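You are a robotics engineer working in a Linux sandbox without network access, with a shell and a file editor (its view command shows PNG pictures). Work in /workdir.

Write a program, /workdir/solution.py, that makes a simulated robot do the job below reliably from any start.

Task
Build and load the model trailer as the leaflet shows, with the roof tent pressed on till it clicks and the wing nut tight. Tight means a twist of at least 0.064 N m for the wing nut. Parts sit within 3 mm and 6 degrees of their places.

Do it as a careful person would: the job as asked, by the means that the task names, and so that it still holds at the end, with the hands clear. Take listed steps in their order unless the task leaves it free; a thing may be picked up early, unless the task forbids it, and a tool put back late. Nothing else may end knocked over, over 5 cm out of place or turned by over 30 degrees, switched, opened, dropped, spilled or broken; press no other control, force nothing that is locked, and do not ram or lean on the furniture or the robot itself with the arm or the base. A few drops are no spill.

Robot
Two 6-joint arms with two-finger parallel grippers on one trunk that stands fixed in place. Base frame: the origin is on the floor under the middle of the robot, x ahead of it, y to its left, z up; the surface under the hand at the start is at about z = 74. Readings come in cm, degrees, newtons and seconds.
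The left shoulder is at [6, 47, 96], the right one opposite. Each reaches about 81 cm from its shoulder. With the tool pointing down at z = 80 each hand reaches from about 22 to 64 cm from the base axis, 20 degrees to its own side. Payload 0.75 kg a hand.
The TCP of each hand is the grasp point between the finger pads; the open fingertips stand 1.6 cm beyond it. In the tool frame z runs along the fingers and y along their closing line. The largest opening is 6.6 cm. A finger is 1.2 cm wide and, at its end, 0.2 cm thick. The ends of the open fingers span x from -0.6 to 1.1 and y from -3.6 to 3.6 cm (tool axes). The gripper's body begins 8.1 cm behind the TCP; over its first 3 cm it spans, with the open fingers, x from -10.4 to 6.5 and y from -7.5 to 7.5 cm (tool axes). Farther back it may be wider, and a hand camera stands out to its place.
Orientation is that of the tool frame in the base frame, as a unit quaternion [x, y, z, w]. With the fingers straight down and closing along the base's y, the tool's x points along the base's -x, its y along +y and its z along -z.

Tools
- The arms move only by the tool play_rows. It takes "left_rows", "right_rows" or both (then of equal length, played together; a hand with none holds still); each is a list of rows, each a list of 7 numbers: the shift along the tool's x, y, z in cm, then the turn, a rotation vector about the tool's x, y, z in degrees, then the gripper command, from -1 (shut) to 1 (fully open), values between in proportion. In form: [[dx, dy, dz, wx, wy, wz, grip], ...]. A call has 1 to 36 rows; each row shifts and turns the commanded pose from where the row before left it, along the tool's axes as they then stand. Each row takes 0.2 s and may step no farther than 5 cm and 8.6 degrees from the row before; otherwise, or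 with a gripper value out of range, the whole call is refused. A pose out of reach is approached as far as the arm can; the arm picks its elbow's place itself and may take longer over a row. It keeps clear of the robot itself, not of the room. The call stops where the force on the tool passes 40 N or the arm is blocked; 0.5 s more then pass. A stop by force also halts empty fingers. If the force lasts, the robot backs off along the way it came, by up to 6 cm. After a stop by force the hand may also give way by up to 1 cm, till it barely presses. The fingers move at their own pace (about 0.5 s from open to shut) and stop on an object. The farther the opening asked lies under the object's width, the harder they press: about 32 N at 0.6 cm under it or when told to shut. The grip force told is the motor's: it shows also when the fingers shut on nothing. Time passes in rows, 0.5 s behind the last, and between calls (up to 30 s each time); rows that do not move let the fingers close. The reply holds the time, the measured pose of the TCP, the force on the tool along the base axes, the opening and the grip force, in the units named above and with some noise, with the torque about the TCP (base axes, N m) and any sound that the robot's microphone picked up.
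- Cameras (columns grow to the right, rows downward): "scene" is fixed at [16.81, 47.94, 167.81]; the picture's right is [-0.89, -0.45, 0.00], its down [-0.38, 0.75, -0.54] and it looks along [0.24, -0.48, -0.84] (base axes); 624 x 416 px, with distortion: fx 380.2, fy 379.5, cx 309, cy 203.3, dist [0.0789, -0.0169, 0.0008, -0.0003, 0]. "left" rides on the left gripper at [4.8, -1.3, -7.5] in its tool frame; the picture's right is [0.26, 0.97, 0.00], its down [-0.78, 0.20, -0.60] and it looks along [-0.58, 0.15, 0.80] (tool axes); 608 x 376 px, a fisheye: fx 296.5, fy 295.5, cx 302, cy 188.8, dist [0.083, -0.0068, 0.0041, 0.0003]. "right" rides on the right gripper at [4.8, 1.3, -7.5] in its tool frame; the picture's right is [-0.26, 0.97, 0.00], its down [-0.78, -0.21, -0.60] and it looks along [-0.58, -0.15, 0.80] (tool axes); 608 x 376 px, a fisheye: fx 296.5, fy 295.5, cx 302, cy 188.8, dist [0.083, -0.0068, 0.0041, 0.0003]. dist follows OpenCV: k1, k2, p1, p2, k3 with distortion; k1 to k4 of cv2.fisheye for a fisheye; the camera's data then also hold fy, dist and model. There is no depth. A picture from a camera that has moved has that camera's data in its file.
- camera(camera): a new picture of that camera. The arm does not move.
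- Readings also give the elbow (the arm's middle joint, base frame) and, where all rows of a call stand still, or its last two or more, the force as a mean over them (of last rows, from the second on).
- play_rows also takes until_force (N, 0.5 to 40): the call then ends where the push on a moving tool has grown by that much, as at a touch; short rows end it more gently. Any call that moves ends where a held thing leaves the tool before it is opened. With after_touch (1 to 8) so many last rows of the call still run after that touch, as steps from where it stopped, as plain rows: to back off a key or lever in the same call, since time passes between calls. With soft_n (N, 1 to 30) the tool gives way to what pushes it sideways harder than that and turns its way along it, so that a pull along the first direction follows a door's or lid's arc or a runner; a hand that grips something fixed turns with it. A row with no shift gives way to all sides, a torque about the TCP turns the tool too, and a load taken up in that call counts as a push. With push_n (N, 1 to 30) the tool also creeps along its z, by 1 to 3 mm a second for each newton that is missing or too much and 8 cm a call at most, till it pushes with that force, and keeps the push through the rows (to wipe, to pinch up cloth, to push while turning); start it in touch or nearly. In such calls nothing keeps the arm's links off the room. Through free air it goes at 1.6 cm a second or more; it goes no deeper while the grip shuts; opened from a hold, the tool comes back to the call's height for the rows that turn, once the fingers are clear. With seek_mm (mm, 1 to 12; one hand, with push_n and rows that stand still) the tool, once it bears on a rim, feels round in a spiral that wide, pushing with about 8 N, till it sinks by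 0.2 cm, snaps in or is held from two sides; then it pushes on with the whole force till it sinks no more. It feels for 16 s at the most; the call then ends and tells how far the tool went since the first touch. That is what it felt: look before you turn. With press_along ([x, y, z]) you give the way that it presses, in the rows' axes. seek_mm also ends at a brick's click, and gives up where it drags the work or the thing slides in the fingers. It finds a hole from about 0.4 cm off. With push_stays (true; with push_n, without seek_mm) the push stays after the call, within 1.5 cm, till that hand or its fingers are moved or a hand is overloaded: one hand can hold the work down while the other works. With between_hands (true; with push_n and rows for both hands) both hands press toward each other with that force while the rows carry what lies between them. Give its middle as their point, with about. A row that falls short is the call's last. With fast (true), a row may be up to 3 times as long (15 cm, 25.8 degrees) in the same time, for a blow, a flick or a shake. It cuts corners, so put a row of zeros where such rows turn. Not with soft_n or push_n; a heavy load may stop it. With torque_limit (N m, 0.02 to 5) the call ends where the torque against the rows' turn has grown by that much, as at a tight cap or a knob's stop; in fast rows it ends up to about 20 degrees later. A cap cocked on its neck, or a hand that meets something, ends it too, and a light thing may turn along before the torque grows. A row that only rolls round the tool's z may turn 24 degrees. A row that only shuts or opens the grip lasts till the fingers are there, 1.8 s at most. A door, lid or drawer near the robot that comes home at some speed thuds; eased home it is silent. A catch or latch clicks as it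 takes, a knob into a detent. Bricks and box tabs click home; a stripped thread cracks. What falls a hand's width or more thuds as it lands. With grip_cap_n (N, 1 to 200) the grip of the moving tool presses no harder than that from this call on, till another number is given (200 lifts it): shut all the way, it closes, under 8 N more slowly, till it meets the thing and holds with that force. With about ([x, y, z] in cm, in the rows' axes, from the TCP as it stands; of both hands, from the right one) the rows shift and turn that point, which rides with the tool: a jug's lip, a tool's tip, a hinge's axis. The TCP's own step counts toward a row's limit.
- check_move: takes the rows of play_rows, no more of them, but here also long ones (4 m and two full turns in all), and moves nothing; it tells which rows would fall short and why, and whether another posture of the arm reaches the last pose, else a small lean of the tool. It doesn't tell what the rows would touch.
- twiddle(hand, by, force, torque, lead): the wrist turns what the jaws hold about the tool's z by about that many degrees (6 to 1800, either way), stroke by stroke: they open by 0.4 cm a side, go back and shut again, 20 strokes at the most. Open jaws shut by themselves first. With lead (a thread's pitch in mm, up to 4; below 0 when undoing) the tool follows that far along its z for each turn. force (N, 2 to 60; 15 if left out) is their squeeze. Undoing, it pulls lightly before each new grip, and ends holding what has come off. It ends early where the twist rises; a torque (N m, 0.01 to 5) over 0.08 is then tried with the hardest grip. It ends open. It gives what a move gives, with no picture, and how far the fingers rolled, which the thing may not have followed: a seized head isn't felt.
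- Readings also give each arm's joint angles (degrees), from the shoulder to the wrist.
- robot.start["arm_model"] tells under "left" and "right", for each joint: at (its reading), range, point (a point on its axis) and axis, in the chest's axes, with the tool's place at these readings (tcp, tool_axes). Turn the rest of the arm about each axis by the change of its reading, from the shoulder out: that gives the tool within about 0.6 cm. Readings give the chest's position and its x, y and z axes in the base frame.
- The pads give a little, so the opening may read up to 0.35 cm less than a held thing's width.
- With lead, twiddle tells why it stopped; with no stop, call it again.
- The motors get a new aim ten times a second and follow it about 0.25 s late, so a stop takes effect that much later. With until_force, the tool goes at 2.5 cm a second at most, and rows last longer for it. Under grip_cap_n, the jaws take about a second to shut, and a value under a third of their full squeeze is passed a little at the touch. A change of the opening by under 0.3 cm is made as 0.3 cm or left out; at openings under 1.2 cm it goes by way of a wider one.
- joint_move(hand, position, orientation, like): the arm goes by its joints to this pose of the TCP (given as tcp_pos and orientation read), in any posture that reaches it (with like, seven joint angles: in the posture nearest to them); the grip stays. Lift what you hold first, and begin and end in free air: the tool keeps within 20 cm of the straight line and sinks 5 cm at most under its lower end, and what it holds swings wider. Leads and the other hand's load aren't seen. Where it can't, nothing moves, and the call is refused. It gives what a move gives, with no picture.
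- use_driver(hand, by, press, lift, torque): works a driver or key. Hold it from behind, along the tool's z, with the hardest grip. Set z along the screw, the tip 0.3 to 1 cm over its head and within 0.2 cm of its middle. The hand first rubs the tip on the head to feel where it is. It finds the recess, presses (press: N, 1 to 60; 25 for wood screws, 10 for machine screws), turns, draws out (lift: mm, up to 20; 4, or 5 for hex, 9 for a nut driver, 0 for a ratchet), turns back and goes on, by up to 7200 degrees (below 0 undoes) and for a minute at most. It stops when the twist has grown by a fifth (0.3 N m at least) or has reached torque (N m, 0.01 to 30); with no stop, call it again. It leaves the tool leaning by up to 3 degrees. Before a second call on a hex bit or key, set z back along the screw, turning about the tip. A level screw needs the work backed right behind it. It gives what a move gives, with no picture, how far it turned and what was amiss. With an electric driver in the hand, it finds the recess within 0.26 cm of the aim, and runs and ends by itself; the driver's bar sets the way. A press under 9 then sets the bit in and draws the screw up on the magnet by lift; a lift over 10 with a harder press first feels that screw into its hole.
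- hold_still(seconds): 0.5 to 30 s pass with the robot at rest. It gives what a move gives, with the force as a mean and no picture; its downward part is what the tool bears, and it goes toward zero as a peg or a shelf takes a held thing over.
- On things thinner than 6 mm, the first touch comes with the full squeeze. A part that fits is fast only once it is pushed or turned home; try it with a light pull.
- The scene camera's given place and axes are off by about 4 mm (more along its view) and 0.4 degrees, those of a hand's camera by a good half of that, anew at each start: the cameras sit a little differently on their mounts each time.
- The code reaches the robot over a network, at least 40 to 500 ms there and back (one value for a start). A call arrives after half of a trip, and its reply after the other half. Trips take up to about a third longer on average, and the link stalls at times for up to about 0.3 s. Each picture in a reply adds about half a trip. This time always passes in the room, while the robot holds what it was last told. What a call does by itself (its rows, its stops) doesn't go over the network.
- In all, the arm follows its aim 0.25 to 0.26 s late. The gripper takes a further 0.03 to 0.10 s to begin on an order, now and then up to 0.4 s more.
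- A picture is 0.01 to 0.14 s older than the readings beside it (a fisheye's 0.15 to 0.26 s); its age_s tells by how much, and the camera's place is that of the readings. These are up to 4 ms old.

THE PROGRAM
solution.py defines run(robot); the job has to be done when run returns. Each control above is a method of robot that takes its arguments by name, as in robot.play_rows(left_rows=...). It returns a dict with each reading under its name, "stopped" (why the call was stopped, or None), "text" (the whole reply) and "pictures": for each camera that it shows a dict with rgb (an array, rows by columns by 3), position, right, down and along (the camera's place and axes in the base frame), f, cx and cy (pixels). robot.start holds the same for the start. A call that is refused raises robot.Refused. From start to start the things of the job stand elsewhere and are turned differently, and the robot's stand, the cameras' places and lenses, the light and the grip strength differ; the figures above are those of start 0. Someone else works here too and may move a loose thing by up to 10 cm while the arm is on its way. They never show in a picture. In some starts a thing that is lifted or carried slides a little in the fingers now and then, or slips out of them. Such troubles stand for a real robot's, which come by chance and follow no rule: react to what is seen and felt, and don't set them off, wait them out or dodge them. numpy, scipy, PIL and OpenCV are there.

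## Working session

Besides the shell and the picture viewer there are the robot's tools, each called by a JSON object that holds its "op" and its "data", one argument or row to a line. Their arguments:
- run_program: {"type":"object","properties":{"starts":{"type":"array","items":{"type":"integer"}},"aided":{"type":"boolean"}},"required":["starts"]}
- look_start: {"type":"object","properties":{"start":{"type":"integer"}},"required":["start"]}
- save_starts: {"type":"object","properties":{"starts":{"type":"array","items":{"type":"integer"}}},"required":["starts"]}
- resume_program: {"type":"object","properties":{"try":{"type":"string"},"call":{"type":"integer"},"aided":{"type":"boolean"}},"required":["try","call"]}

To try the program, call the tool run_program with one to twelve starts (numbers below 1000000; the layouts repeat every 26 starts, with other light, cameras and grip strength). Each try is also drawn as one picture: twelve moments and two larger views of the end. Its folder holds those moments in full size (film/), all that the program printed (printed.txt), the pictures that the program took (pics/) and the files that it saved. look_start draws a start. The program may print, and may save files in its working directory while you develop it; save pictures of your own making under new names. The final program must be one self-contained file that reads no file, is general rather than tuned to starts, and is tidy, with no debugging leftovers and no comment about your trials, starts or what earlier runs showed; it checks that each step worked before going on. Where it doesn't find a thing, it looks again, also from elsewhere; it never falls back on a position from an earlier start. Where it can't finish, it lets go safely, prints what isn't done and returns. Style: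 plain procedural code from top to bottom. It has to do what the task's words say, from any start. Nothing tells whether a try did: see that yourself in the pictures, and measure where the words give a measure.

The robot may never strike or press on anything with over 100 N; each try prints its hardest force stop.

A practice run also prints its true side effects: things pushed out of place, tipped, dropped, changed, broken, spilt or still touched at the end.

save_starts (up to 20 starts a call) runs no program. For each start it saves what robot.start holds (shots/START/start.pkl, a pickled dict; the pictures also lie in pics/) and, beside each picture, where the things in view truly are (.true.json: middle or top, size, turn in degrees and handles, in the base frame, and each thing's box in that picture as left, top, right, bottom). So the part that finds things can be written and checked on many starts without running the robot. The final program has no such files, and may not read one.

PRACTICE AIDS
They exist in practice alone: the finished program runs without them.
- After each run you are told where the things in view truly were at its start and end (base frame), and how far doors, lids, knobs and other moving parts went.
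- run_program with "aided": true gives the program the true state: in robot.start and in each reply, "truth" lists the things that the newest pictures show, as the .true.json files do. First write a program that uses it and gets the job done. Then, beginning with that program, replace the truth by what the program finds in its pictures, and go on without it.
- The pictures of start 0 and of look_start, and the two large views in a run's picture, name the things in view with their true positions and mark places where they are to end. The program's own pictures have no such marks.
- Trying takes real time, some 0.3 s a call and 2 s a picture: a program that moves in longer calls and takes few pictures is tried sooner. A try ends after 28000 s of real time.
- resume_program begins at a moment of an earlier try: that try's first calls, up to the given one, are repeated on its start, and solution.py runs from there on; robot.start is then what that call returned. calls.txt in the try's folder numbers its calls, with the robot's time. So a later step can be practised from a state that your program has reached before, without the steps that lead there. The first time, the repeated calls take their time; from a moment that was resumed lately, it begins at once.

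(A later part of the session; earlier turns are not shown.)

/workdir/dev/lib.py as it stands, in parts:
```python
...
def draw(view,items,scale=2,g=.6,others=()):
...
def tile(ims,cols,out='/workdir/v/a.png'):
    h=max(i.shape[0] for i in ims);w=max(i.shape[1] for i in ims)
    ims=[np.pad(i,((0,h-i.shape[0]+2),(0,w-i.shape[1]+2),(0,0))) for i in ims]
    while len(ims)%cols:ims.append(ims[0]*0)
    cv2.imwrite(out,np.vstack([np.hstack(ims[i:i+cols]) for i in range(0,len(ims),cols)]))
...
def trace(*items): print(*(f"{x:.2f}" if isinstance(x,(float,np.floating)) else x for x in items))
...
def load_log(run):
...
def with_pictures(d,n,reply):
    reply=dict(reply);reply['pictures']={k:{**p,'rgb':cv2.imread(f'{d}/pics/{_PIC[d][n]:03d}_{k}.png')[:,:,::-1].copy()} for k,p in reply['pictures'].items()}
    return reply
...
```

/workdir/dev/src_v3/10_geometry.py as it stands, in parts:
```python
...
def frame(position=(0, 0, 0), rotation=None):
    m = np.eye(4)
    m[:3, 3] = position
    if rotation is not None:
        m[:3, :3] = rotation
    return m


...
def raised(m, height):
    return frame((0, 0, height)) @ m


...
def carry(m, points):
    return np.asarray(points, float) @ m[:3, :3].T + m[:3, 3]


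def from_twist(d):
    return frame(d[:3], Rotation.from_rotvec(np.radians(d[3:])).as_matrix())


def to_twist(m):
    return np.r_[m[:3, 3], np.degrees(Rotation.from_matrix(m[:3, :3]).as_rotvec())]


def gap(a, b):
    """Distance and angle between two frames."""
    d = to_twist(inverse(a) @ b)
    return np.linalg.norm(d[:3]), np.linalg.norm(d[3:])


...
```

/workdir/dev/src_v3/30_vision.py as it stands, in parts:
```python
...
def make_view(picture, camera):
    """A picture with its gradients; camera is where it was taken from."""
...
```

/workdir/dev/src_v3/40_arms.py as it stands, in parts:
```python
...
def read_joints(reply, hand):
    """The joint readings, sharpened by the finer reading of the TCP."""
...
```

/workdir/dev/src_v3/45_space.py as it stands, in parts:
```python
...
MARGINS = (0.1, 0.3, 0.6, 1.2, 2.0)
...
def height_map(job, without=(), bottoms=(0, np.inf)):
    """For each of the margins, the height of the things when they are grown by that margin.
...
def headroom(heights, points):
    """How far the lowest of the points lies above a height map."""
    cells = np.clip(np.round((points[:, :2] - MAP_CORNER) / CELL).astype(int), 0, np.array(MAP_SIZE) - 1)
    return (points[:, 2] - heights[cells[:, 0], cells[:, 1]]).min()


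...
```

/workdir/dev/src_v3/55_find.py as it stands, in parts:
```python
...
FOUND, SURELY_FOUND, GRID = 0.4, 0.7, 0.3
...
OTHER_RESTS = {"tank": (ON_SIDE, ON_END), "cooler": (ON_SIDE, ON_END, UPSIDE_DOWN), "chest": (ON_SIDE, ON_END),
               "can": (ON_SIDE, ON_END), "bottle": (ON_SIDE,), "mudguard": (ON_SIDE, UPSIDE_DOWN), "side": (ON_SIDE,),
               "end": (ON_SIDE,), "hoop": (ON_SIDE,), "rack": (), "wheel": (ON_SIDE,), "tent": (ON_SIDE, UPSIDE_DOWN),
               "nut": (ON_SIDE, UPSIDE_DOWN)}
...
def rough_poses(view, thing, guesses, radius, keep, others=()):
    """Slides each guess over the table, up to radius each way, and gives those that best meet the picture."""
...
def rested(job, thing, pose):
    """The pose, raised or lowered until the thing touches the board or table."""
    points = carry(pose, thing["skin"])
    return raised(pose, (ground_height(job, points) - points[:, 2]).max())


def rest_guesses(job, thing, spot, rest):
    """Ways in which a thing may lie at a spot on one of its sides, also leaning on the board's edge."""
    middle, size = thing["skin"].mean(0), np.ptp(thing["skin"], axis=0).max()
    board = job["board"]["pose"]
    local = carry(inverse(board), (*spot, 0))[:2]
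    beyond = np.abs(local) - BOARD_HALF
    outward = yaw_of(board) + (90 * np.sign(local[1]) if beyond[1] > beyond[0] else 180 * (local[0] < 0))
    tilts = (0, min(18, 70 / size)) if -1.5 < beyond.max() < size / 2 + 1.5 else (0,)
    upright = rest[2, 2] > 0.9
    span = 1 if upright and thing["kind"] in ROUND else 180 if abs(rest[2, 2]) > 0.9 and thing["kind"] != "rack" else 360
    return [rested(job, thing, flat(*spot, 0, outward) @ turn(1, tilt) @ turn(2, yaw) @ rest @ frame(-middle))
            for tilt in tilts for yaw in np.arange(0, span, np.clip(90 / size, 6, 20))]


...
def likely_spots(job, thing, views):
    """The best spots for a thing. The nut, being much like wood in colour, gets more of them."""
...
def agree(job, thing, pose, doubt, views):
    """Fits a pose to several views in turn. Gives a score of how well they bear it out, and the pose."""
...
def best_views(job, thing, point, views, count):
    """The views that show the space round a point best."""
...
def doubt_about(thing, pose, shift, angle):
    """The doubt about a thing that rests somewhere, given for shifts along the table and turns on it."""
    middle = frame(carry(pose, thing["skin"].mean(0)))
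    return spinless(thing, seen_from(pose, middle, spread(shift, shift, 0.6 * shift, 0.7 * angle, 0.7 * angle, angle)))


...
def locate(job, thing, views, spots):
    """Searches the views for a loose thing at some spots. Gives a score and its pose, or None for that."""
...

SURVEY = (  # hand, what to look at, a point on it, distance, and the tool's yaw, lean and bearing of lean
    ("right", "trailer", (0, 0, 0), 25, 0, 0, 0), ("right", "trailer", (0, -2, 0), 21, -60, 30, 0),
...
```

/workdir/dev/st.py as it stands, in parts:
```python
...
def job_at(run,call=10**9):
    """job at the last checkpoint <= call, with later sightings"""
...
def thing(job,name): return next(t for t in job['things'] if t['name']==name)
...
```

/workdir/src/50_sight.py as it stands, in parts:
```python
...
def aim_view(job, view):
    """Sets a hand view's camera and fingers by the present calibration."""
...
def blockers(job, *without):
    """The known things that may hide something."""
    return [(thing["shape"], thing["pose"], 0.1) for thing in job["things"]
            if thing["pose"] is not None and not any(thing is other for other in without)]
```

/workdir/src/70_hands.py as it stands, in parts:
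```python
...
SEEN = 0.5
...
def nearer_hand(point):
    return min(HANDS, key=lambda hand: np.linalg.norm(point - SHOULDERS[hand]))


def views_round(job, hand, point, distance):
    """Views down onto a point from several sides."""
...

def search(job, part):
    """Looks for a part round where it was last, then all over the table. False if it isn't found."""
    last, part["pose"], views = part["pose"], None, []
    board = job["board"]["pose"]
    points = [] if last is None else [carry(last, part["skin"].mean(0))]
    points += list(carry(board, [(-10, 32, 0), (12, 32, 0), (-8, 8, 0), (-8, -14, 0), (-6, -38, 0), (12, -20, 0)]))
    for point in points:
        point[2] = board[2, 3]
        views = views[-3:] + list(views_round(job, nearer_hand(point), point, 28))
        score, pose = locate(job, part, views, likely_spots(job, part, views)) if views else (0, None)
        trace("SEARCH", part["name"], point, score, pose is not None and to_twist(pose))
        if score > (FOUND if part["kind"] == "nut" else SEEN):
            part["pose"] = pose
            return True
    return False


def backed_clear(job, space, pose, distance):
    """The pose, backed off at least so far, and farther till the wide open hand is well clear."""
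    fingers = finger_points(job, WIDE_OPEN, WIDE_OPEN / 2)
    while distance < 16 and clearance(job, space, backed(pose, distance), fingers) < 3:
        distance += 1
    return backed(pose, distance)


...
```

```bash
cd /workdir; python3 - <<'E'
def sub(f,a,b):
    s=open(f).read();assert s.count(a)==1,(f,a,s.count(a));open(f,'w').write(s.replace(a,b))
f='src/55_find.py'
sub(f,'''def rest_guesses(''','''def laid_on(heights, thing, pose):
    """The pose, raised or lowered until the thing touches a height map."""
    return raised(pose, -headroom(heights, carry(pose, thing["skin"])) - MARGINS[0])


def tipped(heights, thing, pose):
    """The pose in which a thing comes to lie on a height map when it is let go in this one."""
    middle, random = thing["skin"].mean(0), np.random.default_rng(0)
    arms = np.linalg.norm(np.cross(np.eye(3)[:, None], thing["skin"] - middle), axis=2).max(1)
    for _ in range(10):
        turns = [np.eye(4)] + [from_twist(np.r_[0, 0, 0, random.normal(size=3) * 6 / arms * (np.abs(pose[2, :3]) < 0.8)])
                               for _ in range(40)]
        pose = min((laid_on(heights, thing, pose @ frame(middle) @ turned @ frame(-middle)) for turned in turns),
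                   key=lambda pose: carry(pose, middle)[2])
    return pose


def rest_guesses(''')
sub(f,'''SURVEY = (''','''def comb(job, thing, views, point):
    """Searches all round a point for a thing that has fallen, also on top of other things. Gives a score and its pose."""
    heights, others, found = height_map(job, [thing["name"]])[0], blockers(job, thing), []
    for x, y in product(range(-10, 11, 4), repeat=2):
        spot = point + (x, y, 0)
        spot[2] -= headroom(heights, spot[None])
        guesses = [laid_on(heights, thing, guess) for rest in (np.eye(4), *OTHER_RESTS[thing["kind"]])
                   for guess in rest_guesses(job, thing, spot[:2], rest)]
        for view in best_views(job, thing, spot, views, 1):
            found += rough_poses(view, thing, guesses, 2.3, 2, others)
    best = (FOUND, None)
    for rough, pose in sorted(found, key=lambda entry: -entry[0])[:14]:
        near = best_views(job, thing, carry(pose, thing["skin"].mean(0)), views, 3)
        for guess in (pose, tipped(heights, thing, pose)):
            score, fitted = agree(job, thing, guess, doubt_about(thing, guess, 0.5, 10), near)
            score -= 0.2 * max(0, min(gap(fitted, laid_on(heights, thing, fitted))[0], gap(fitted, rested(job, thing, fitted))[0]) - 0.3)
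            trace("   comb", thing["name"], rough, len(near), score, to_twist(fitted))
            best = max(best, (score, fitted), key=lambda entry: entry[0])
    return best


SURVEY = (''')
f='src/70_hands.py'
s=open(f).read()
a=s.index('def search(job');b=s.index('def backed_clear')
s=s[:a]+'''def search(job, part):
    """Looks for a part round where it was last, then all over the table. False if it isn't found."""
    board, views, found = job["board"]["pose"], [], [(FOUND, None)]
    last, part["pose"] = [] if part["pose"] is None else [carry(part["pose"], part["skin"].mean(0))], None
    for point in last + list(carry(board, [(-10, 32, 0), (12, 32, 0), (-8, 8, 0), (-8, -14, 0), (-6, -38, 0), (12, -20, 0)])):
        point[2] = board[2, 3]
        views = views[-3:] + list(views_round(job, nearer_hand(point), point, 28))
        found += [locate(job, part, views, likely_spots(job, part, views))] if views else []
        if last and point is last[0] and found[-1][0] < SURELY_FOUND:
            found.append(comb(job, part, views, point))
        score, pose = max(found, key=lambda entry: entry[0])
        trace("SEARCH", part["name"], point, score, pose is not None and to_twist(pose))
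        if score > (SEEN if part["kind"] == "nut" else 0.58):
            break
    part["pose"] = pose
    return pose is not None


'''+s[b:]
open(f,'w').write(s)
E
cd dev; cat > c1.py <<'E'
"""c1.py RUN part point "[calls]": comb on logged views"""
from ov import *
import lib
def logged_views(job,run,calls):
    d,L=load_log(run);views=[]
    for c in calls:
        last=next(L[i][2] for i in range(c,0,-1) if L[i][0]!='camera');h=L[c][1]['camera']
        p=with_pictures(d,c,L[c][2])['pictures'][h]
        views.append(aim_view(job,{**make_view(p,None),'by':h,'read':read_joints(last,h),'width':last[h+'_gripper_width']}))
    return views
if __name__=='__main__':
    run=sys.argv[1];calls=eval(sys.argv[4]);job=job_at(run,calls[0]);p=thing(job,sys.argv[2]);p['pose']=None
    views=logged_views(job,run,calls);point=np.array([*eval(sys.argv[3]),job['board']['pose'][2,3]])
    t=time.time();s,pose=locate(job,p,views,likely_spots(job,p,views));print('locate',s,time.time()-t)
    t=time.time();s2,pose2=comb(job,p,views,point);print('comb',s2,time.time()-t)
    tile([draw(v,[(p['shape'],q,c) for q,c in ((pose,(255,0,0)),(pose2,(0,255,255))) if q is not None],1) for v in views],2)
E
python3 c1.py 023_start110 "hoop 2" "(56,-22)" "[978,980,982]"
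```

```text
   try hoop 2 [ 0.06 -0.    1.  ] 2 0.29 [-23.2  -10.94   0.32  -0.85  -3.56 -20.66]
   try hoop 2 [0.14 0.01 0.99] 2 0.37 [-25.12 -10.47   0.7   -1.26  -8.15 -23.78]
   try hoop 2 [-0.05  0.01  1.  ] 2 0.37 [-26.01 -10.09   0.21   0.92   2.92 -23.84]
   try hoop 2 [0.07 0.01 1.  ] 2 0.37 [-23.    -8.76   0.3   -0.74  -3.83 -31.99]
   try hoop 2 [0.04 0.01 1.  ] 3 0.37 [  0.81 -23.94   0.99   0.76  -2.35  17.83]
   try hoop 2 [ 0.04 -0.12  0.99] 3 0.38 [  5.83 -24.92   1.21  -3.72  -7.01  87.84]
   try hoop 2 [-0.01 -0.18  0.98] 3 0.36 [  0.99 -25.25   1.05 -10.32  -1.17  17.69]
   try hoop 2 [0.27 0.96 0.08] 2 -0.03 [-16.86 -15.64  -0.06  86.08  -1.81  23.87]
   try hoop 2 [-0.  1.  0.] 2 0.28 [-23.34 -13.18   0.41  69.14  69.13  69.32]
   try hoop 2 [ 0.02  1.   -0.05] 3 0.47 [ -2.94 -19.48   1.69  92.32  13.06  14.17]
   try hoop 2 [-0.01  0.99 -0.11] 3 0.44 [ -2.03 -19.52   1.01  95.15  14.95  12.62]
   try hoop 2 [-0.01  1.    0.02] 3 0.34 [  0.57 -19.2    0.34  88.83   7.31   6.65]
locate 0.4717029325231753 7.918690919876099
   comb hoop 2 0.85 1 0.63 [ 62.09 -26.83  77.35  70.79  67.01  67.65]
   comb hoop 2 0.85 1 0.62 [ 62.35 -26.85  76.91  70.08  66.39  68.06]
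   comb hoop 2 0.80 2 0.37 [ 68.41 -27.05  77.12  69.9  -71.65 -71.02]
   comb hoop 2 0.80 2 0.40 [ 68.36 -26.96  76.61  67.47 -64.67 -76.4 ]
   comb hoop 2 0.80 3 0.23 [ 59.73 -24.53  77.42  -0.23   4.32  15.74]
   comb hoop 2 0.80 3 0.29 [ 60.8  -25.02  76.09  -5.2   -7.12  19.26]
   comb hoop 2 0.78 3 0.25 [ 60.47 -25.36  76.79  -8.5   -5.32  18.1 ]
   comb hoop 2 0.78 3 0.28 [ 59.19 -24.55  76.26   3.38  -4.21  18.19]
   comb hoop 2 0.77 3 0.25 [ 56.54 -25.69  76.87  -0.47   1.97  16.63]
   comb hoop 2 0.77 3 0.35 [ 56.97 -25.41  76.06   3.25  -7.77  19.26]
   comb hoop 2 0.73 2 0.55 [ 67.   -27.58  77.39   3.01 125.64 126.54]
   comb hoop 2 0.73 2 0.53 [  67.08  -27.59   77.18   -7.89 -125.05 -127.09]
   comb hoop 2 0.73 2 0.42 [ 62.08 -27.64  77.14 -10.03 -10.66  87.14]
   comb hoop 2 0.73 2 0.35 [ 61.97 -28.78  75.58 -15.44  -3.01  86.03]
   comb hoop 2 0.72 1 0.17 [ 59.62 -28.2   77.13   6.94   1.46  87.57]
   comb hoop 2 0.72 1 0.43 [ 61.06 -28.75  75.83  -2.44  -1.98  87.26]
   comb hoop 2 0.72 1 0.08 [ 43.64 -21.49  75.49  -4.4    4.23 -31.52]
   comb hoop 2 0.72 1 0.10 [ 43.74 -21.8   75.12  -6.19  -1.69 -32.4 ]
   comb hoop 2 0.72 1 0.52 [ 62.   -28.84  76.93 -10.71  -9.05  86.98]
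   comb hoop 2 0.72 1 0.50 [ 61.87 -28.31  75.73  -4.09 -10.19  87.85]
   comb hoop 2 0.70 1 0.35 [ 68.21 -34.37  77.56  71.82 -74.08 -66.92]
   comb hoop 2 0.70 1 0.28 [ 68.22 -34.32  77.35  68.11 -74.86 -65.68]
   comb hoop 2 0.70 2 0.12 [ 62.67 -27.38  77.09  -5.86 117.25 124.02]
   comb hoop 2 0.70 2 -0.24 [  64.09  -27.47   80.62  -13.97 -103.   -141.33]
   comb hoop 2 0.70 3 0.11 [ 62.55 -16.92  82.86  65.35  61.29  72.4 ]
   comb hoop 2 0.70 3 0.18 [ 62.87 -17.34  79.71  78.71  74.27  81.09]
   comb hoop 2 0.70 3 0.15 [ 54.8  -19.02  83.68  88.77  19.96   2.63]
   comb hoop 2 0.70 3 0.22 [ 54.4  -19.44  83.02  95.32  14.52  12.63]
comb 0.6252769521214924 29.191986083984375
```

```bash
cd /workdir; wc -l src/*; ls dev; cat build.py
```

```text
   127 src/10_geometry.py
    94 src/20_shapes.py
   170 src/25_models.py
   177 src/30_vision.py
   160 src/40_arms.py
   123 src/45_space.py
   133 src/50_sight.py
   369 src/55_find.py
   245 src/60_plan.py
   350 src/70_hands.py
   191 src/75_insert.py
   242 src/80_steps.py
    77 src/90_job.py
  2458 total
__pycache__
all_0.pkl
all_1.pkl
all_11.pkl
all_12.pkl
all_13.pkl
all_15.pkl
all_16.pkl
all_17.pkl
all_18.pkl
all_19.pkl
all_2.pkl
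all_20.pkl
all_22.pkl
all_24.pkl
all_25.pkl
all_3.pkl
all_4.pkl
all_5.pkl
all_6.pkl
all_7.pkl
all_8.pkl
all_9.pkl
ba5.pkl
ba5b.pkl
ba5c.pkl
bias.py
body.py
body2.py
body3.py
c1.py
calib1.py
cam.py
cams5.pkl
col.pkl
col.py
cover.py
d1.py
d2.py
d3.py
dab.py
drv.py
edge1.py
found_1.pkl
found_11.pkl
found_12.pkl
found_16.pkl
found_17.pkl
found_2.pkl
found_20.pkl
found_22.pkl
found_25.pkl
found_5.pkl
found_7.pkl
found_8.pkl
h1.py
h2.py
ins.py
ins2.py
jan.py
jd.py
jd2.py
jd3.py
jd4.py
jn.py
jx.py
kin.py
lib.py
map1.py
meas.py
mem.py
mkjobs.py
models_new.py
ov.py
p1.txt
p2.txt
plan1.pkl
plan1.py
plan2.py
plan3.py
plan4.py
plan5.py
pv.py
q1.py
q2.py
q3.py
q4.py
q5.py
q6.py
resurvey.py
rs1.txt
rs2.txt
s1.py
say.py
seq.py
sfm1.pkl
sfm1.py
sfm2.pkl
sfm2.py
sheet.py
src_v1
src_v2
src_v3
st.py
t1.py
t10.py
t11.py
t12.py
t2.py
t3.py
t4.py
t5.py
t6.py
t7.py
t8.py
t9.py
tail.py
tstat.py
tune.py
tune_a.py
tune_b.py
tune_c.py
tune_d.py
tune_e.py
tune_f.py
w1.py
x_body.py
x_dab.py
x_far.py
x_fine.py
x_ins.py
x_joint.py
x_joint2.py
x_nut.py
x_steps.py
x_survey.py
x_survey2.py
z.py
"""build.py [final] [extra files...]: joins src/ into solution.py"""
import glob, re, sys
final = 'final' in sys.argv
text = ''.join(open(f).read().rstrip() + '\n\n\n' for f in sorted(glob.glob('/workdir/src/*.py')))
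if final:
    text = ''.join(l for l in text.splitlines(True) if not re.match(r'\s*(trace|checkpoint|shown)\(', l)).rstrip() + '\n'
else:
    text += ''.join(open(f).read() + '\n\n' for f in sys.argv[1:]) + open('/workdir/dev/tail.py').read()
compile(text, 'solution.py', 'exec')
open('/workdir/solution.py', 'w').write(text)
print(len(text.splitlines()), 'lines')
```

```bash
cd /workdir; cat src/10_geometry.py src/20_shapes.py src/25_models.py
```

```text
from itertools import chain, product

import cv2
import numpy as np
from scipy.optimize import least_squares
from scipy.spatial import ConvexHull, KDTree
from scipy.spatial.transform import Rotation

# ---------------------------------------------------------------------------------------------
# Frames and cameras. Lengths are in cm, angles in degrees, frames are 4 x 4 matrices.
# ---------------------------------------------------------------------------------------------


def frame(position=(0, 0, 0), rotation=None):
    m = np.eye(4)
    m[:3, 3] = position
    if rotation is not None:
        m[:3, :3] = rotation
    return m


def turn(axis, angle):
    """The frame turned about the x (0), y (1) or z (2) axis."""
    c, s = np.cos(np.radians(angle)), np.sin(np.radians(angle))
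    i, j = (axis + 1) % 3, (axis + 2) % 3
    m = np.eye(4)
    m[i, i], m[i, j], m[j, i], m[j, j] = c, -s, s, c
    return m


def flat(x, y, z, yaw=0.0):
    return frame((x, y, z)) @ turn(2, yaw)


def raised(m, height):
    return frame((0, 0, height)) @ m


def backed(m, distance):
    return m @ frame((0, 0, -distance))


def inverse(m):
    return frame(-m[:3, :3].T @ m[:3, 3], m[:3, :3].T)


def carry(m, points):
    return np.asarray(points, float) @ m[:3, :3].T + m[:3, 3]


def from_twist(d):
    return frame(d[:3], Rotation.from_rotvec(np.radians(d[3:])).as_matrix())


def to_twist(m):
    return np.r_[m[:3, 3], np.degrees(Rotation.from_matrix(m[:3, :3]).as_rotvec())]


def gap(a, b):
    """Distance and angle between two frames."""
    d = to_twist(inverse(a) @ b)
    return np.linalg.norm(d[:3]), np.linalg.norm(d[3:])


def blend(a, b, share):
    return a @ from_twist(share * to_twist(inverse(a) @ b))


def yaw_of(m):
    return np.degrees(np.arctan2(m[1, 0] - m[0, 1], m[0, 0] + m[1, 1]))


def tilt_of(m):
    return np.degrees(np.arccos(np.clip(m[2, 2], -1, 1)))


def unit(v):
    v = np.asarray(v, float)
    return v / (np.linalg.norm(v, axis=-1, keepdims=True) + 1e-12)


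def skew(v):
    return np.cross(np.eye(3), v)


def adjoint(m):
    """Turns a small twist given in the frame m into the same motion in m's parent frame."""
    r = m[:3, :3]
    return np.block([[r, np.radians(skew(m[:3, 3]) @ r)], [np.zeros((3, 3)), r]])


def spread(*sigmas):
    return np.diag(np.square(np.array(sigmas, float)))


def to_pixels(lens, p):
    """Pixels of points given in the camera's frame."""
    k = lens["dist"]
    if lens["model"] == "fisheye":
        r = np.hypot(p[..., 0], p[..., 1]) + 1e-9
        t = np.arctan2(r, p[..., 2])
        s = t * (1 + t**2 * (k[0] + t**2 * (k[1] + t**2 * (k[2] + t**2 * k[3])))) / r
        x, y = p[..., 0] * s, p[..., 1] * s
    else:
        depth = np.maximum(p[..., 2], 1e-3)
        a, b = np.clip(p[..., 0] / depth, -1.3, 1.3), np.clip(p[..., 1] / depth, -1.3, 1.3)
        r2 = a * a + b * b
        s = 1 + r2 * (k[0] + r2 * (k[1] + r2 * k[4]))
        x = a * s + 2 * k[2] * a * b + k[3] * (r2 + 2 * a * a)
        y = b * s + 2 * k[3] * a * b + k[2] * (r2 + 2 * b * b)
    return np.stack([lens["f"] * x + lens["cx"], lens["fy"] * y + lens["cy"]], -1)


def to_rays(lens, pixels):
    """Unit directions, in the camera's frame, of pixels."""
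    pixels = np.asarray(pixels, float)
    x, y = (pixels[..., 0] - lens["cx"]) / lens["f"], (pixels[..., 1] - lens["cy"]) / lens["fy"]
    fisheye = lens["model"] == "fisheye"
    k = lens["dist"][:4] if fisheye else (*lens["dist"][:2], lens["dist"][4], 0)
    d = np.hypot(x, y) + 1e-9
    t = d
    for _ in range(12):
        t = d / (1 + t**2 * (k[0] + t**2 * (k[1] + t**2 * (k[2] + t**2 * k[3]))))
    t = t if fisheye else np.arctan(t)
    return np.stack([x / d * np.sin(t), y / d * np.sin(t), np.cos(t)], -1)


# ---------------------------------------------------------------------------------------------
# Shapes: each is a set of convex solids and painted outlines, with points along its edges.
# ---------------------------------------------------------------------------------------------


def block(x0, x1, y0, y1, z0, z1, r=0.0):
    """Corners of a box whose edges are rounded by r."""
    low, high = np.minimum([x0, y0, z0], [x1, y1, z1]) + r, np.maximum([x0, y0, z0], [x1, y1, z1]) - r
    signs = np.array([(i, j, k) for i in (-1, 1) for j in (-1, 1) for k in (-1, 1)])
    bulge = unit([(1, 0, 0), (0, 1, 0), (0, 0, 1), (1, 1, 0), (1, 0, 1), (0, 1, 1)]) if r else np.zeros((1, 3))
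    return np.concatenate([np.where(s > 0, high, low) + r * s * bulge for s in signs])


def slab(half_x, half_y, z0, z1, r=0.0):
    return block(-half_x, half_x, -half_y, half_y, z0, z1, r)


def ring(x, y, z, radius, n=16):
    a = np.arange(n) * 2 * np.pi / n
    return np.c_[x + radius * np.cos(a), y + radius * np.sin(a), np.full(n, z)]


def lathe(x, y, profile, n=16):
    """A solid of revolution from (radius, height) pairs."""
    return np.concatenate([ring(x, y, z, radius, n) for radius, z in profile])


def peg(x, y, z, length, radius=0.25):
    return lathe(x, y, [(radius, z), (radius, z + 0.65 * length), (0.3 * radius, z + length)], 10)


def strut(a, b, width, z0, z1):
    side = unit([a[1] - b[1], b[0] - a[0]]) * width / 2
    return np.array([(*(np.array(p) + s * side), z) for p in (a, b) for s in (-1, 1) for z in (z0, z1)])


def circle_mark(x, y, z, radius, n=12):
    points = ring(x, y, z, radius / np.cos(np.pi / n) ** 0.67, n)
    return np.vstack([points, points[:1]]), (0, 0, 1)


def strap_marks(x, width, half_y, z0, z1):
    """Both borders of a strap that runs up one side of a body, over its top and down again."""
    marks = []
    for at in (x - width / 2, x + width / 2):
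        marks.append((np.array([(at, -half_y, z1), (at, half_y, z1)]), (0, 0, 1)))
        marks += [(np.array([(at, s * half_y, z0), (at, s * half_y, z1)]), (0, s, 0)) for s in (-1, 1)]
    return marks


def make_shape(solids, marks=(), screens=(), spacing=0.3):
    """Screens are solids that hide what lies behind them but whose own edges aren't followed."""
    planes, edges, base = [], [], 0
    for index, points in enumerate([*solids, *screens]):
        hull = ConvexHull(points)
        planes.append(np.unique(hull.equations.round(5), axis=0))
        if index >= len(solids):
            continue
        for i, (corners, others) in enumerate(zip(hull.simplices, hull.neighbors)):
            for k, j in enumerate(others):
                n1, n2 = hull.equations[i, :3], hull.equations[j, :3]
                if j > i and n1 @ n2 < 0.9998:
                    edges.append((*(base + np.delete(corners, k)), *n1, *n2, n1 @ n2 < 0.62))
        base += len(points)
    for points, normal in marks:
        edges += [(base + i, base + i + 1, *normal, *normal, True) for i in range(len(points) - 1)]
        base += len(points)
    corners = np.concatenate([*solids, *(points for points, _ in marks)])
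    edges = np.array(edges, float)
    ends = edges[:, :2].astype(int)
    lengths = np.linalg.norm(corners[ends[:, 1]] - corners[ends[:, 0]], axis=1)
    counts = np.maximum(1, np.round(lengths / spacing)).astype(int)
    which = np.repeat(np.arange(len(edges)), counts)
    share = np.concatenate([(np.arange(n) + 0.5) / n for n in counts])[:, None]
    a, b = corners[ends[which, 0]], corners[ends[which, 1]]
    bodies = [*solids, *screens]
    middles = np.array([(points.min(0) + points.max(0)) / 2 for points in bodies])
    radii = np.array([np.linalg.norm(points - middle, axis=1).max() for points, middle in zip(bodies, middles)])
    return {"points": a + share * (b - a), "steps": (b - a) / counts[which, None], "sharp": edges[which, 8] > 0,
            "normals": edges[which, 2:8].reshape(-1, 2, 3), "planes": planes, "solids": bodies,
            "middles": middles, "radii": radii}


def joined(members):
    """One shape out of several, each given with its pose."""
    whole = {"planes": [planes @ inverse(pose) for shape, pose in members for planes in shape["planes"]],
             "solids": [carry(pose, solid) for shape, pose in members for solid in shape["solids"]]}
    for key in ("points", "middles"):
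        whole[key] = np.concatenate([carry(pose, shape[key]) for shape, pose in members])
    for key in ("steps", "normals"):
        whole[key] = np.concatenate([shape[key] @ pose[:3, :3].T for shape, pose in members])
    for key in ("sharp", "radii"):
        whole[key] = np.concatenate([shape[key] for shape, _ in members])
    return whole
# ---------------------------------------------------------------------------------------------
# The kit and the gripper. A part's origin is the middle of the face that it stands on.
# Each model gives its solids, its painted outlines and its screens.
# ---------------------------------------------------------------------------------------------
SIDES = (-1, 1)
TABLE_HEIGHT, BOARD_THICK, BOARD_HALF, DECK_HEIGHT = 74.0, 0.85, (16.5, 41.0), 6.24


def pocket(x, y, z, half_x, half_y, high):
    """Four low ribs, chamfered on the inside, round the place of a part."""
    play, outer = 0.11, 0.4
    section = ((play, 0), (outer, 0), (outer, high), (0.23, high), (play, high - 0.2))
    ribs = [[(t * 0.7 * half_x, s * (half_y + d), h) for d, h in section for t in SIDES] for s in SIDES]
    ribs += [[(s * (half_x + d), t * 0.7 * half_y, h) for d, h in section for t in SIDES] for s in SIDES]
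    return [np.array(rib) + (x, y, z) for rib in ribs]


def trailer_model():
    """The origin is the middle of the deck's top; y points to the hitch."""
    high, tray, bracket, tray_x, hitch_x, bracket_y = 0.5, -0.6, -1.8, 4.4, 0.68, 0.68
    solids = [slab(6.2, 10.0, -1.2, 0), block(-tray_x, tray_x, 10, 16.6, -1.2, tray),
              block(-hitch_x, hitch_x, 20.1, 22.25, -1.6, -0.3, 0.14)]
    solids += pocket(0, 5.6, 0, 2.8, 2.1, high) + pocket(0, 0, 0, 2.7, 2.0, high)
    solids += pocket(0, -5.6, 0, 2.9, 1.7, high)
    cup_y, cup_z = 15.0, 0.05
    marks = [circle_mark(0, cup_y, cup_z, 1.17), circle_mark(0, cup_y, cup_z, 1.45)]
    screens = [lathe(0, 18.6, [(0.35, -6.2), (0.35, 0.9)], 6), lathe(0, 21.7, [(0.4, -0.5), (0.4, 0.7)], 6)]
    screens += [slab(0.75, 0.75, -6.2, -5.9) + (x, y, 0) for x, y in ((0, 18.6), (-4.4, -8.5), (4.4, -8.5))]
    for s in SIDES:
        solids += pocket(s * 2.7, 12.7, tray, 0.8, 1.7, 0.48)
        solids.append(strut((s * 3.4, 16.6), (s * 0.65, 20.2), 0.7, -1.4, -1.0))
        for y in (3.3, -5.3):
            solids += [block(s * 6, s * 9.4, y - bracket_y, y + bracket_y, -2.3, bracket), peg(s * 8.0, y, bracket, 1.06, 0.22)]
        marks += [circle_mark(s * x, t * y, 0, 0.33) for t in SIDES for x, y in ((5.6, 9.4), (3.0, 9.4), (5.6, 5.5))]
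        screens.append(lathe(0, 0, [(2.85, -1.1), (2.85, 1.1)], 12)[:, ::-1] + (s * 7.9, -1, -3.4))
    return solids, marks, screens


def board_model():
    """The board with its holders, and the leaflet behind it. The origin is the middle of the board's top."""
    solids, marks, wide, high = [slab(*BOARD_HALF, -BOARD_THICK, 0)], [], 0.8, 1.25
    for x, y, half in ((-12.5, -10.05, 6.37), (-12.5, 10.97, 6.37), (-13.0, -27.55, 3.88), (-8.0, -27.55, 3.88),
                       (-3.0, -25.53, 6.49), (1.8, -25.53, 6.49)):
        solids.append(block(x - wide, x + wide, y - half, y + half, 0, high))
        marks += [circle_mark(x, y + s * (half - 0.88), high, 0.32) for s in SIDES]
    solids += [block(6.0, 15.0, y - 0.5, y + 0.5, 0, 1.0) for y in (-34.55, -23.53)]
    leaflet = [block(21.5 + 0.3 * z, 42, -31, 17, z, z + 4) for z in range(-1, 30, 4)]
    return solids, marks, leaflet


def tank_model():
    half_y, top, cap = 2.1, 3.45, 0.68
    solids = [slab(2.8, half_y, 0, top, 0.44), lathe(0, 0, [(cap, top), (cap, 3.87)])]
    return solids, [mark for s in SIDES for mark in strap_marks(s * 1.6, 0.35, half_y + 0.03, 0.3, top + 0.02)], []


def cooler_model():
    grip, latch = 0.85, 0.3
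    solids = [slab(2.7, 2.0, 0, 2.85, 0.25), slab(2.75, 2.05, 2.78, 3.42, 0.16)]
    solids += [block(s * 2.6, s * 2.76, -grip, grip, 2.0, 2.3) for s in SIDES]
    solids += [block(-latch, latch, s * 1.9, s * 2.1, 2.4, 3.1) for s in SIDES]
    return solids, [], []


def chest_model():
    solids = [slab(2.9, 1.7, 0, 2.78, 0.22), slab(1.2, 0.2, 2.75, 3.05)]
    solids += [block(t * 1.31, t * 1.89, s * 1.6, s * 1.76, 1.5, 2.4) for s in SIDES for t in SIDES]
    return solids, [], []


def can_model():
    return [slab(1.68, 0.79, 0, 3.9, 0.22), slab(1.07, 0.18, 4.15, 4.47)], [], []


def bottle_model():
    radius, collar, top = 1.08, 0.7, 4.38
    body = lathe(0, 0, [(0.92, 0), (radius, 0.15), (radius, 2.95), (0.97, 3.3), (0.6, 3.65)], 24)
    return [body, lathe(0, 0, [(collar, 3.65), (collar, top)])], [circle_mark(0, 0, top, 0.48)], []


def mudguard_model():
    half_y, thick, foot, crown, top = 1.3, 0.23, 3.8, 2.5, 2.17
    solids, marks = [slab(crown, half_y, top - thick, top)], []
    for s in SIDES:
        solids.append(block(s * foot, s * 5.12, -half_y, half_y, 0, thick))
        slope = ((foot, thick), (foot, 0), (foot - thick, 0), (crown, top), (crown - thick, top - thick))
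        solids.append(np.array([(s * x, t * half_y, z) for x, z in slope for t in SIDES]))
        marks.append(circle_mark(s * 4.3, 0, thick, 0.27))
    return solids, marks, []


def panel_model(half_x, peg_x):
    half_y, top = 0.28, 2.72
    solids = [slab(half_x, half_y, 0, top)] + [peg(s * peg_x, 0, 0, -1.1, 0.27) for s in SIDES]
    return solids, [mark for s in SIDES for mark in strap_marks(s * peg_x, 0.56, half_y + 0.01, 0, top + 0.02)], []


def side_model():
    return panel_model(8.77, 5.5)


def end_model():
    return panel_model(4.97, 3.0)


def hoop_model():
    leg, half, under, top = 5.6, 0.43, 6.5, 7.33
    solids = [slab(leg + half, half, under, top)]
    for s in SIDES:
        solids += [block(s * (leg - half), s * (leg + half), -half, half, 0, under),
                   peg(s * leg, 0, 0, -1.1, 0.27), peg(s * 3.4, 0, top, 1.0, 0.25)]
    return solids, [], []


def rack_model():
    """The stud stands at -y, the tent's pocket at +y."""
    top, plate, inner, end, bar, stud = 0.3, 3.1, 4.85, 10.1, 8.7, 0.23
    solids = [slab(plate, bar, 0, top), lathe(0, -5.22, [(stud, top), (stud, 3.45)], 10)]
    solids += pocket(0, 3.7, top, 2.58, 4.42, 0.5)
    marks = []
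    for s in SIDES:
        solids += [block(-inner, inner, s * bar, s * end, 0, top), block(s * inner, s * 5.3, -end, end, 0, 1.35)]
        solids += [block(s * plate, s * inner, t * 4.25, t * 4.8, 0, top) for t in SIDES]
        marks += [circle_mark(s * 3.4, t * 9.4, top, 0.31) for t in SIDES]
    return solids, marks, []


def tent_model():
    half_y, top, base = 2.59, 2.38, 0.55
    solids = [slab(4.35, 2.55, 0, base), slab(4.35, half_y, base, top, 0.48)]
    return solids, [mark for s in SIDES for mark in strap_marks(s * 2.4, 0.22, half_y + 0.02, 0.6, top + 0.02)], []


def wheel_model():
    radius, side, top, shoulder = 2.83, 2.55, 2.22, 0.32
    tyre = lathe(0, 0, [(side, 0), (radius, shoulder), (radius, top - shoulder), (side, top)], 32)
    marks = [circle_mark(0, 0, top, 1.46, 24), circle_mark(0, 0, top, 0.28)]
    return [tyre], marks + [(points * (1, 1, 0), (0, 0, -1)) for points, _ in marks], []


def nut_model():
    radius, top, tip, half, ear = 0.63, 1.0, 1.51, 0.17, 1.66
    wing = ((0.6, 0.15), (tip, 0.7), (tip, ear), (1.02, ear), (0.6, top))
    solids = [lathe(0, 0, [(radius, 0), (radius, top)])]
    solids += [np.array([(s * x, t * half, z) for x, z in wing for t in SIDES]) for s in SIDES]
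    return solids, [circle_mark(0, 0, top, 0.25)], []


def finger_model(side):
    """The lines of a finger that the hand's camera sees; in the tool's frame, the gripper shut."""
    def pad(x, z):
        return x, side * (0.17 - 0.099 * z), z

    face = np.array([pad(1.86, -3.3), pad(0.92, 1.66), pad(-0.09, 1.67), pad(-2.28, -4.39)])
    slot = np.array([pad(1.12, -4.43), pad(0.27, -0.12), pad(-1.57, -5.2)])
    screws = [np.array([pad(x, z) for x, z, _ in circle_mark(at, -6.17, 0, 0.1, 8)[0]]) for at in (1.26, 0.06)]
    back = np.array([(0.9, side * 0.26, 1.58), (1.51, side * 1.54, -1.44)])
    return [], [(line, (0, -side, 0)) for line in (face, slot, *screws)] + [(back, (1, 0, 0))], []


def finger_solids(side):
    def pad(x, z, depth=0.0):
        return x, side * (0.17 - 0.1 * z + depth), z

    wedge = [pad(0.92, 1.66), pad(-0.09, 1.66), pad(2.1, -4.4), pad(-2.55, -5.1),
             pad(0.9, 1.6, 0.2), pad(-0.09, 1.6, 0.2), pad(1.95, -3.4, 1.9), pad(-2.2, -4.6, 2.0)]
    bulge = [(x, side * y, z) for x, z, _ in ring(1.75, -4.9, 0, 1.1, 10) for y in (0.6, 2.75)]
    return [np.array(wedge), np.array(bulge), block(-2.3, 2.0, side * 0.7, side * 2.8, -7.2, -4.6)]
```

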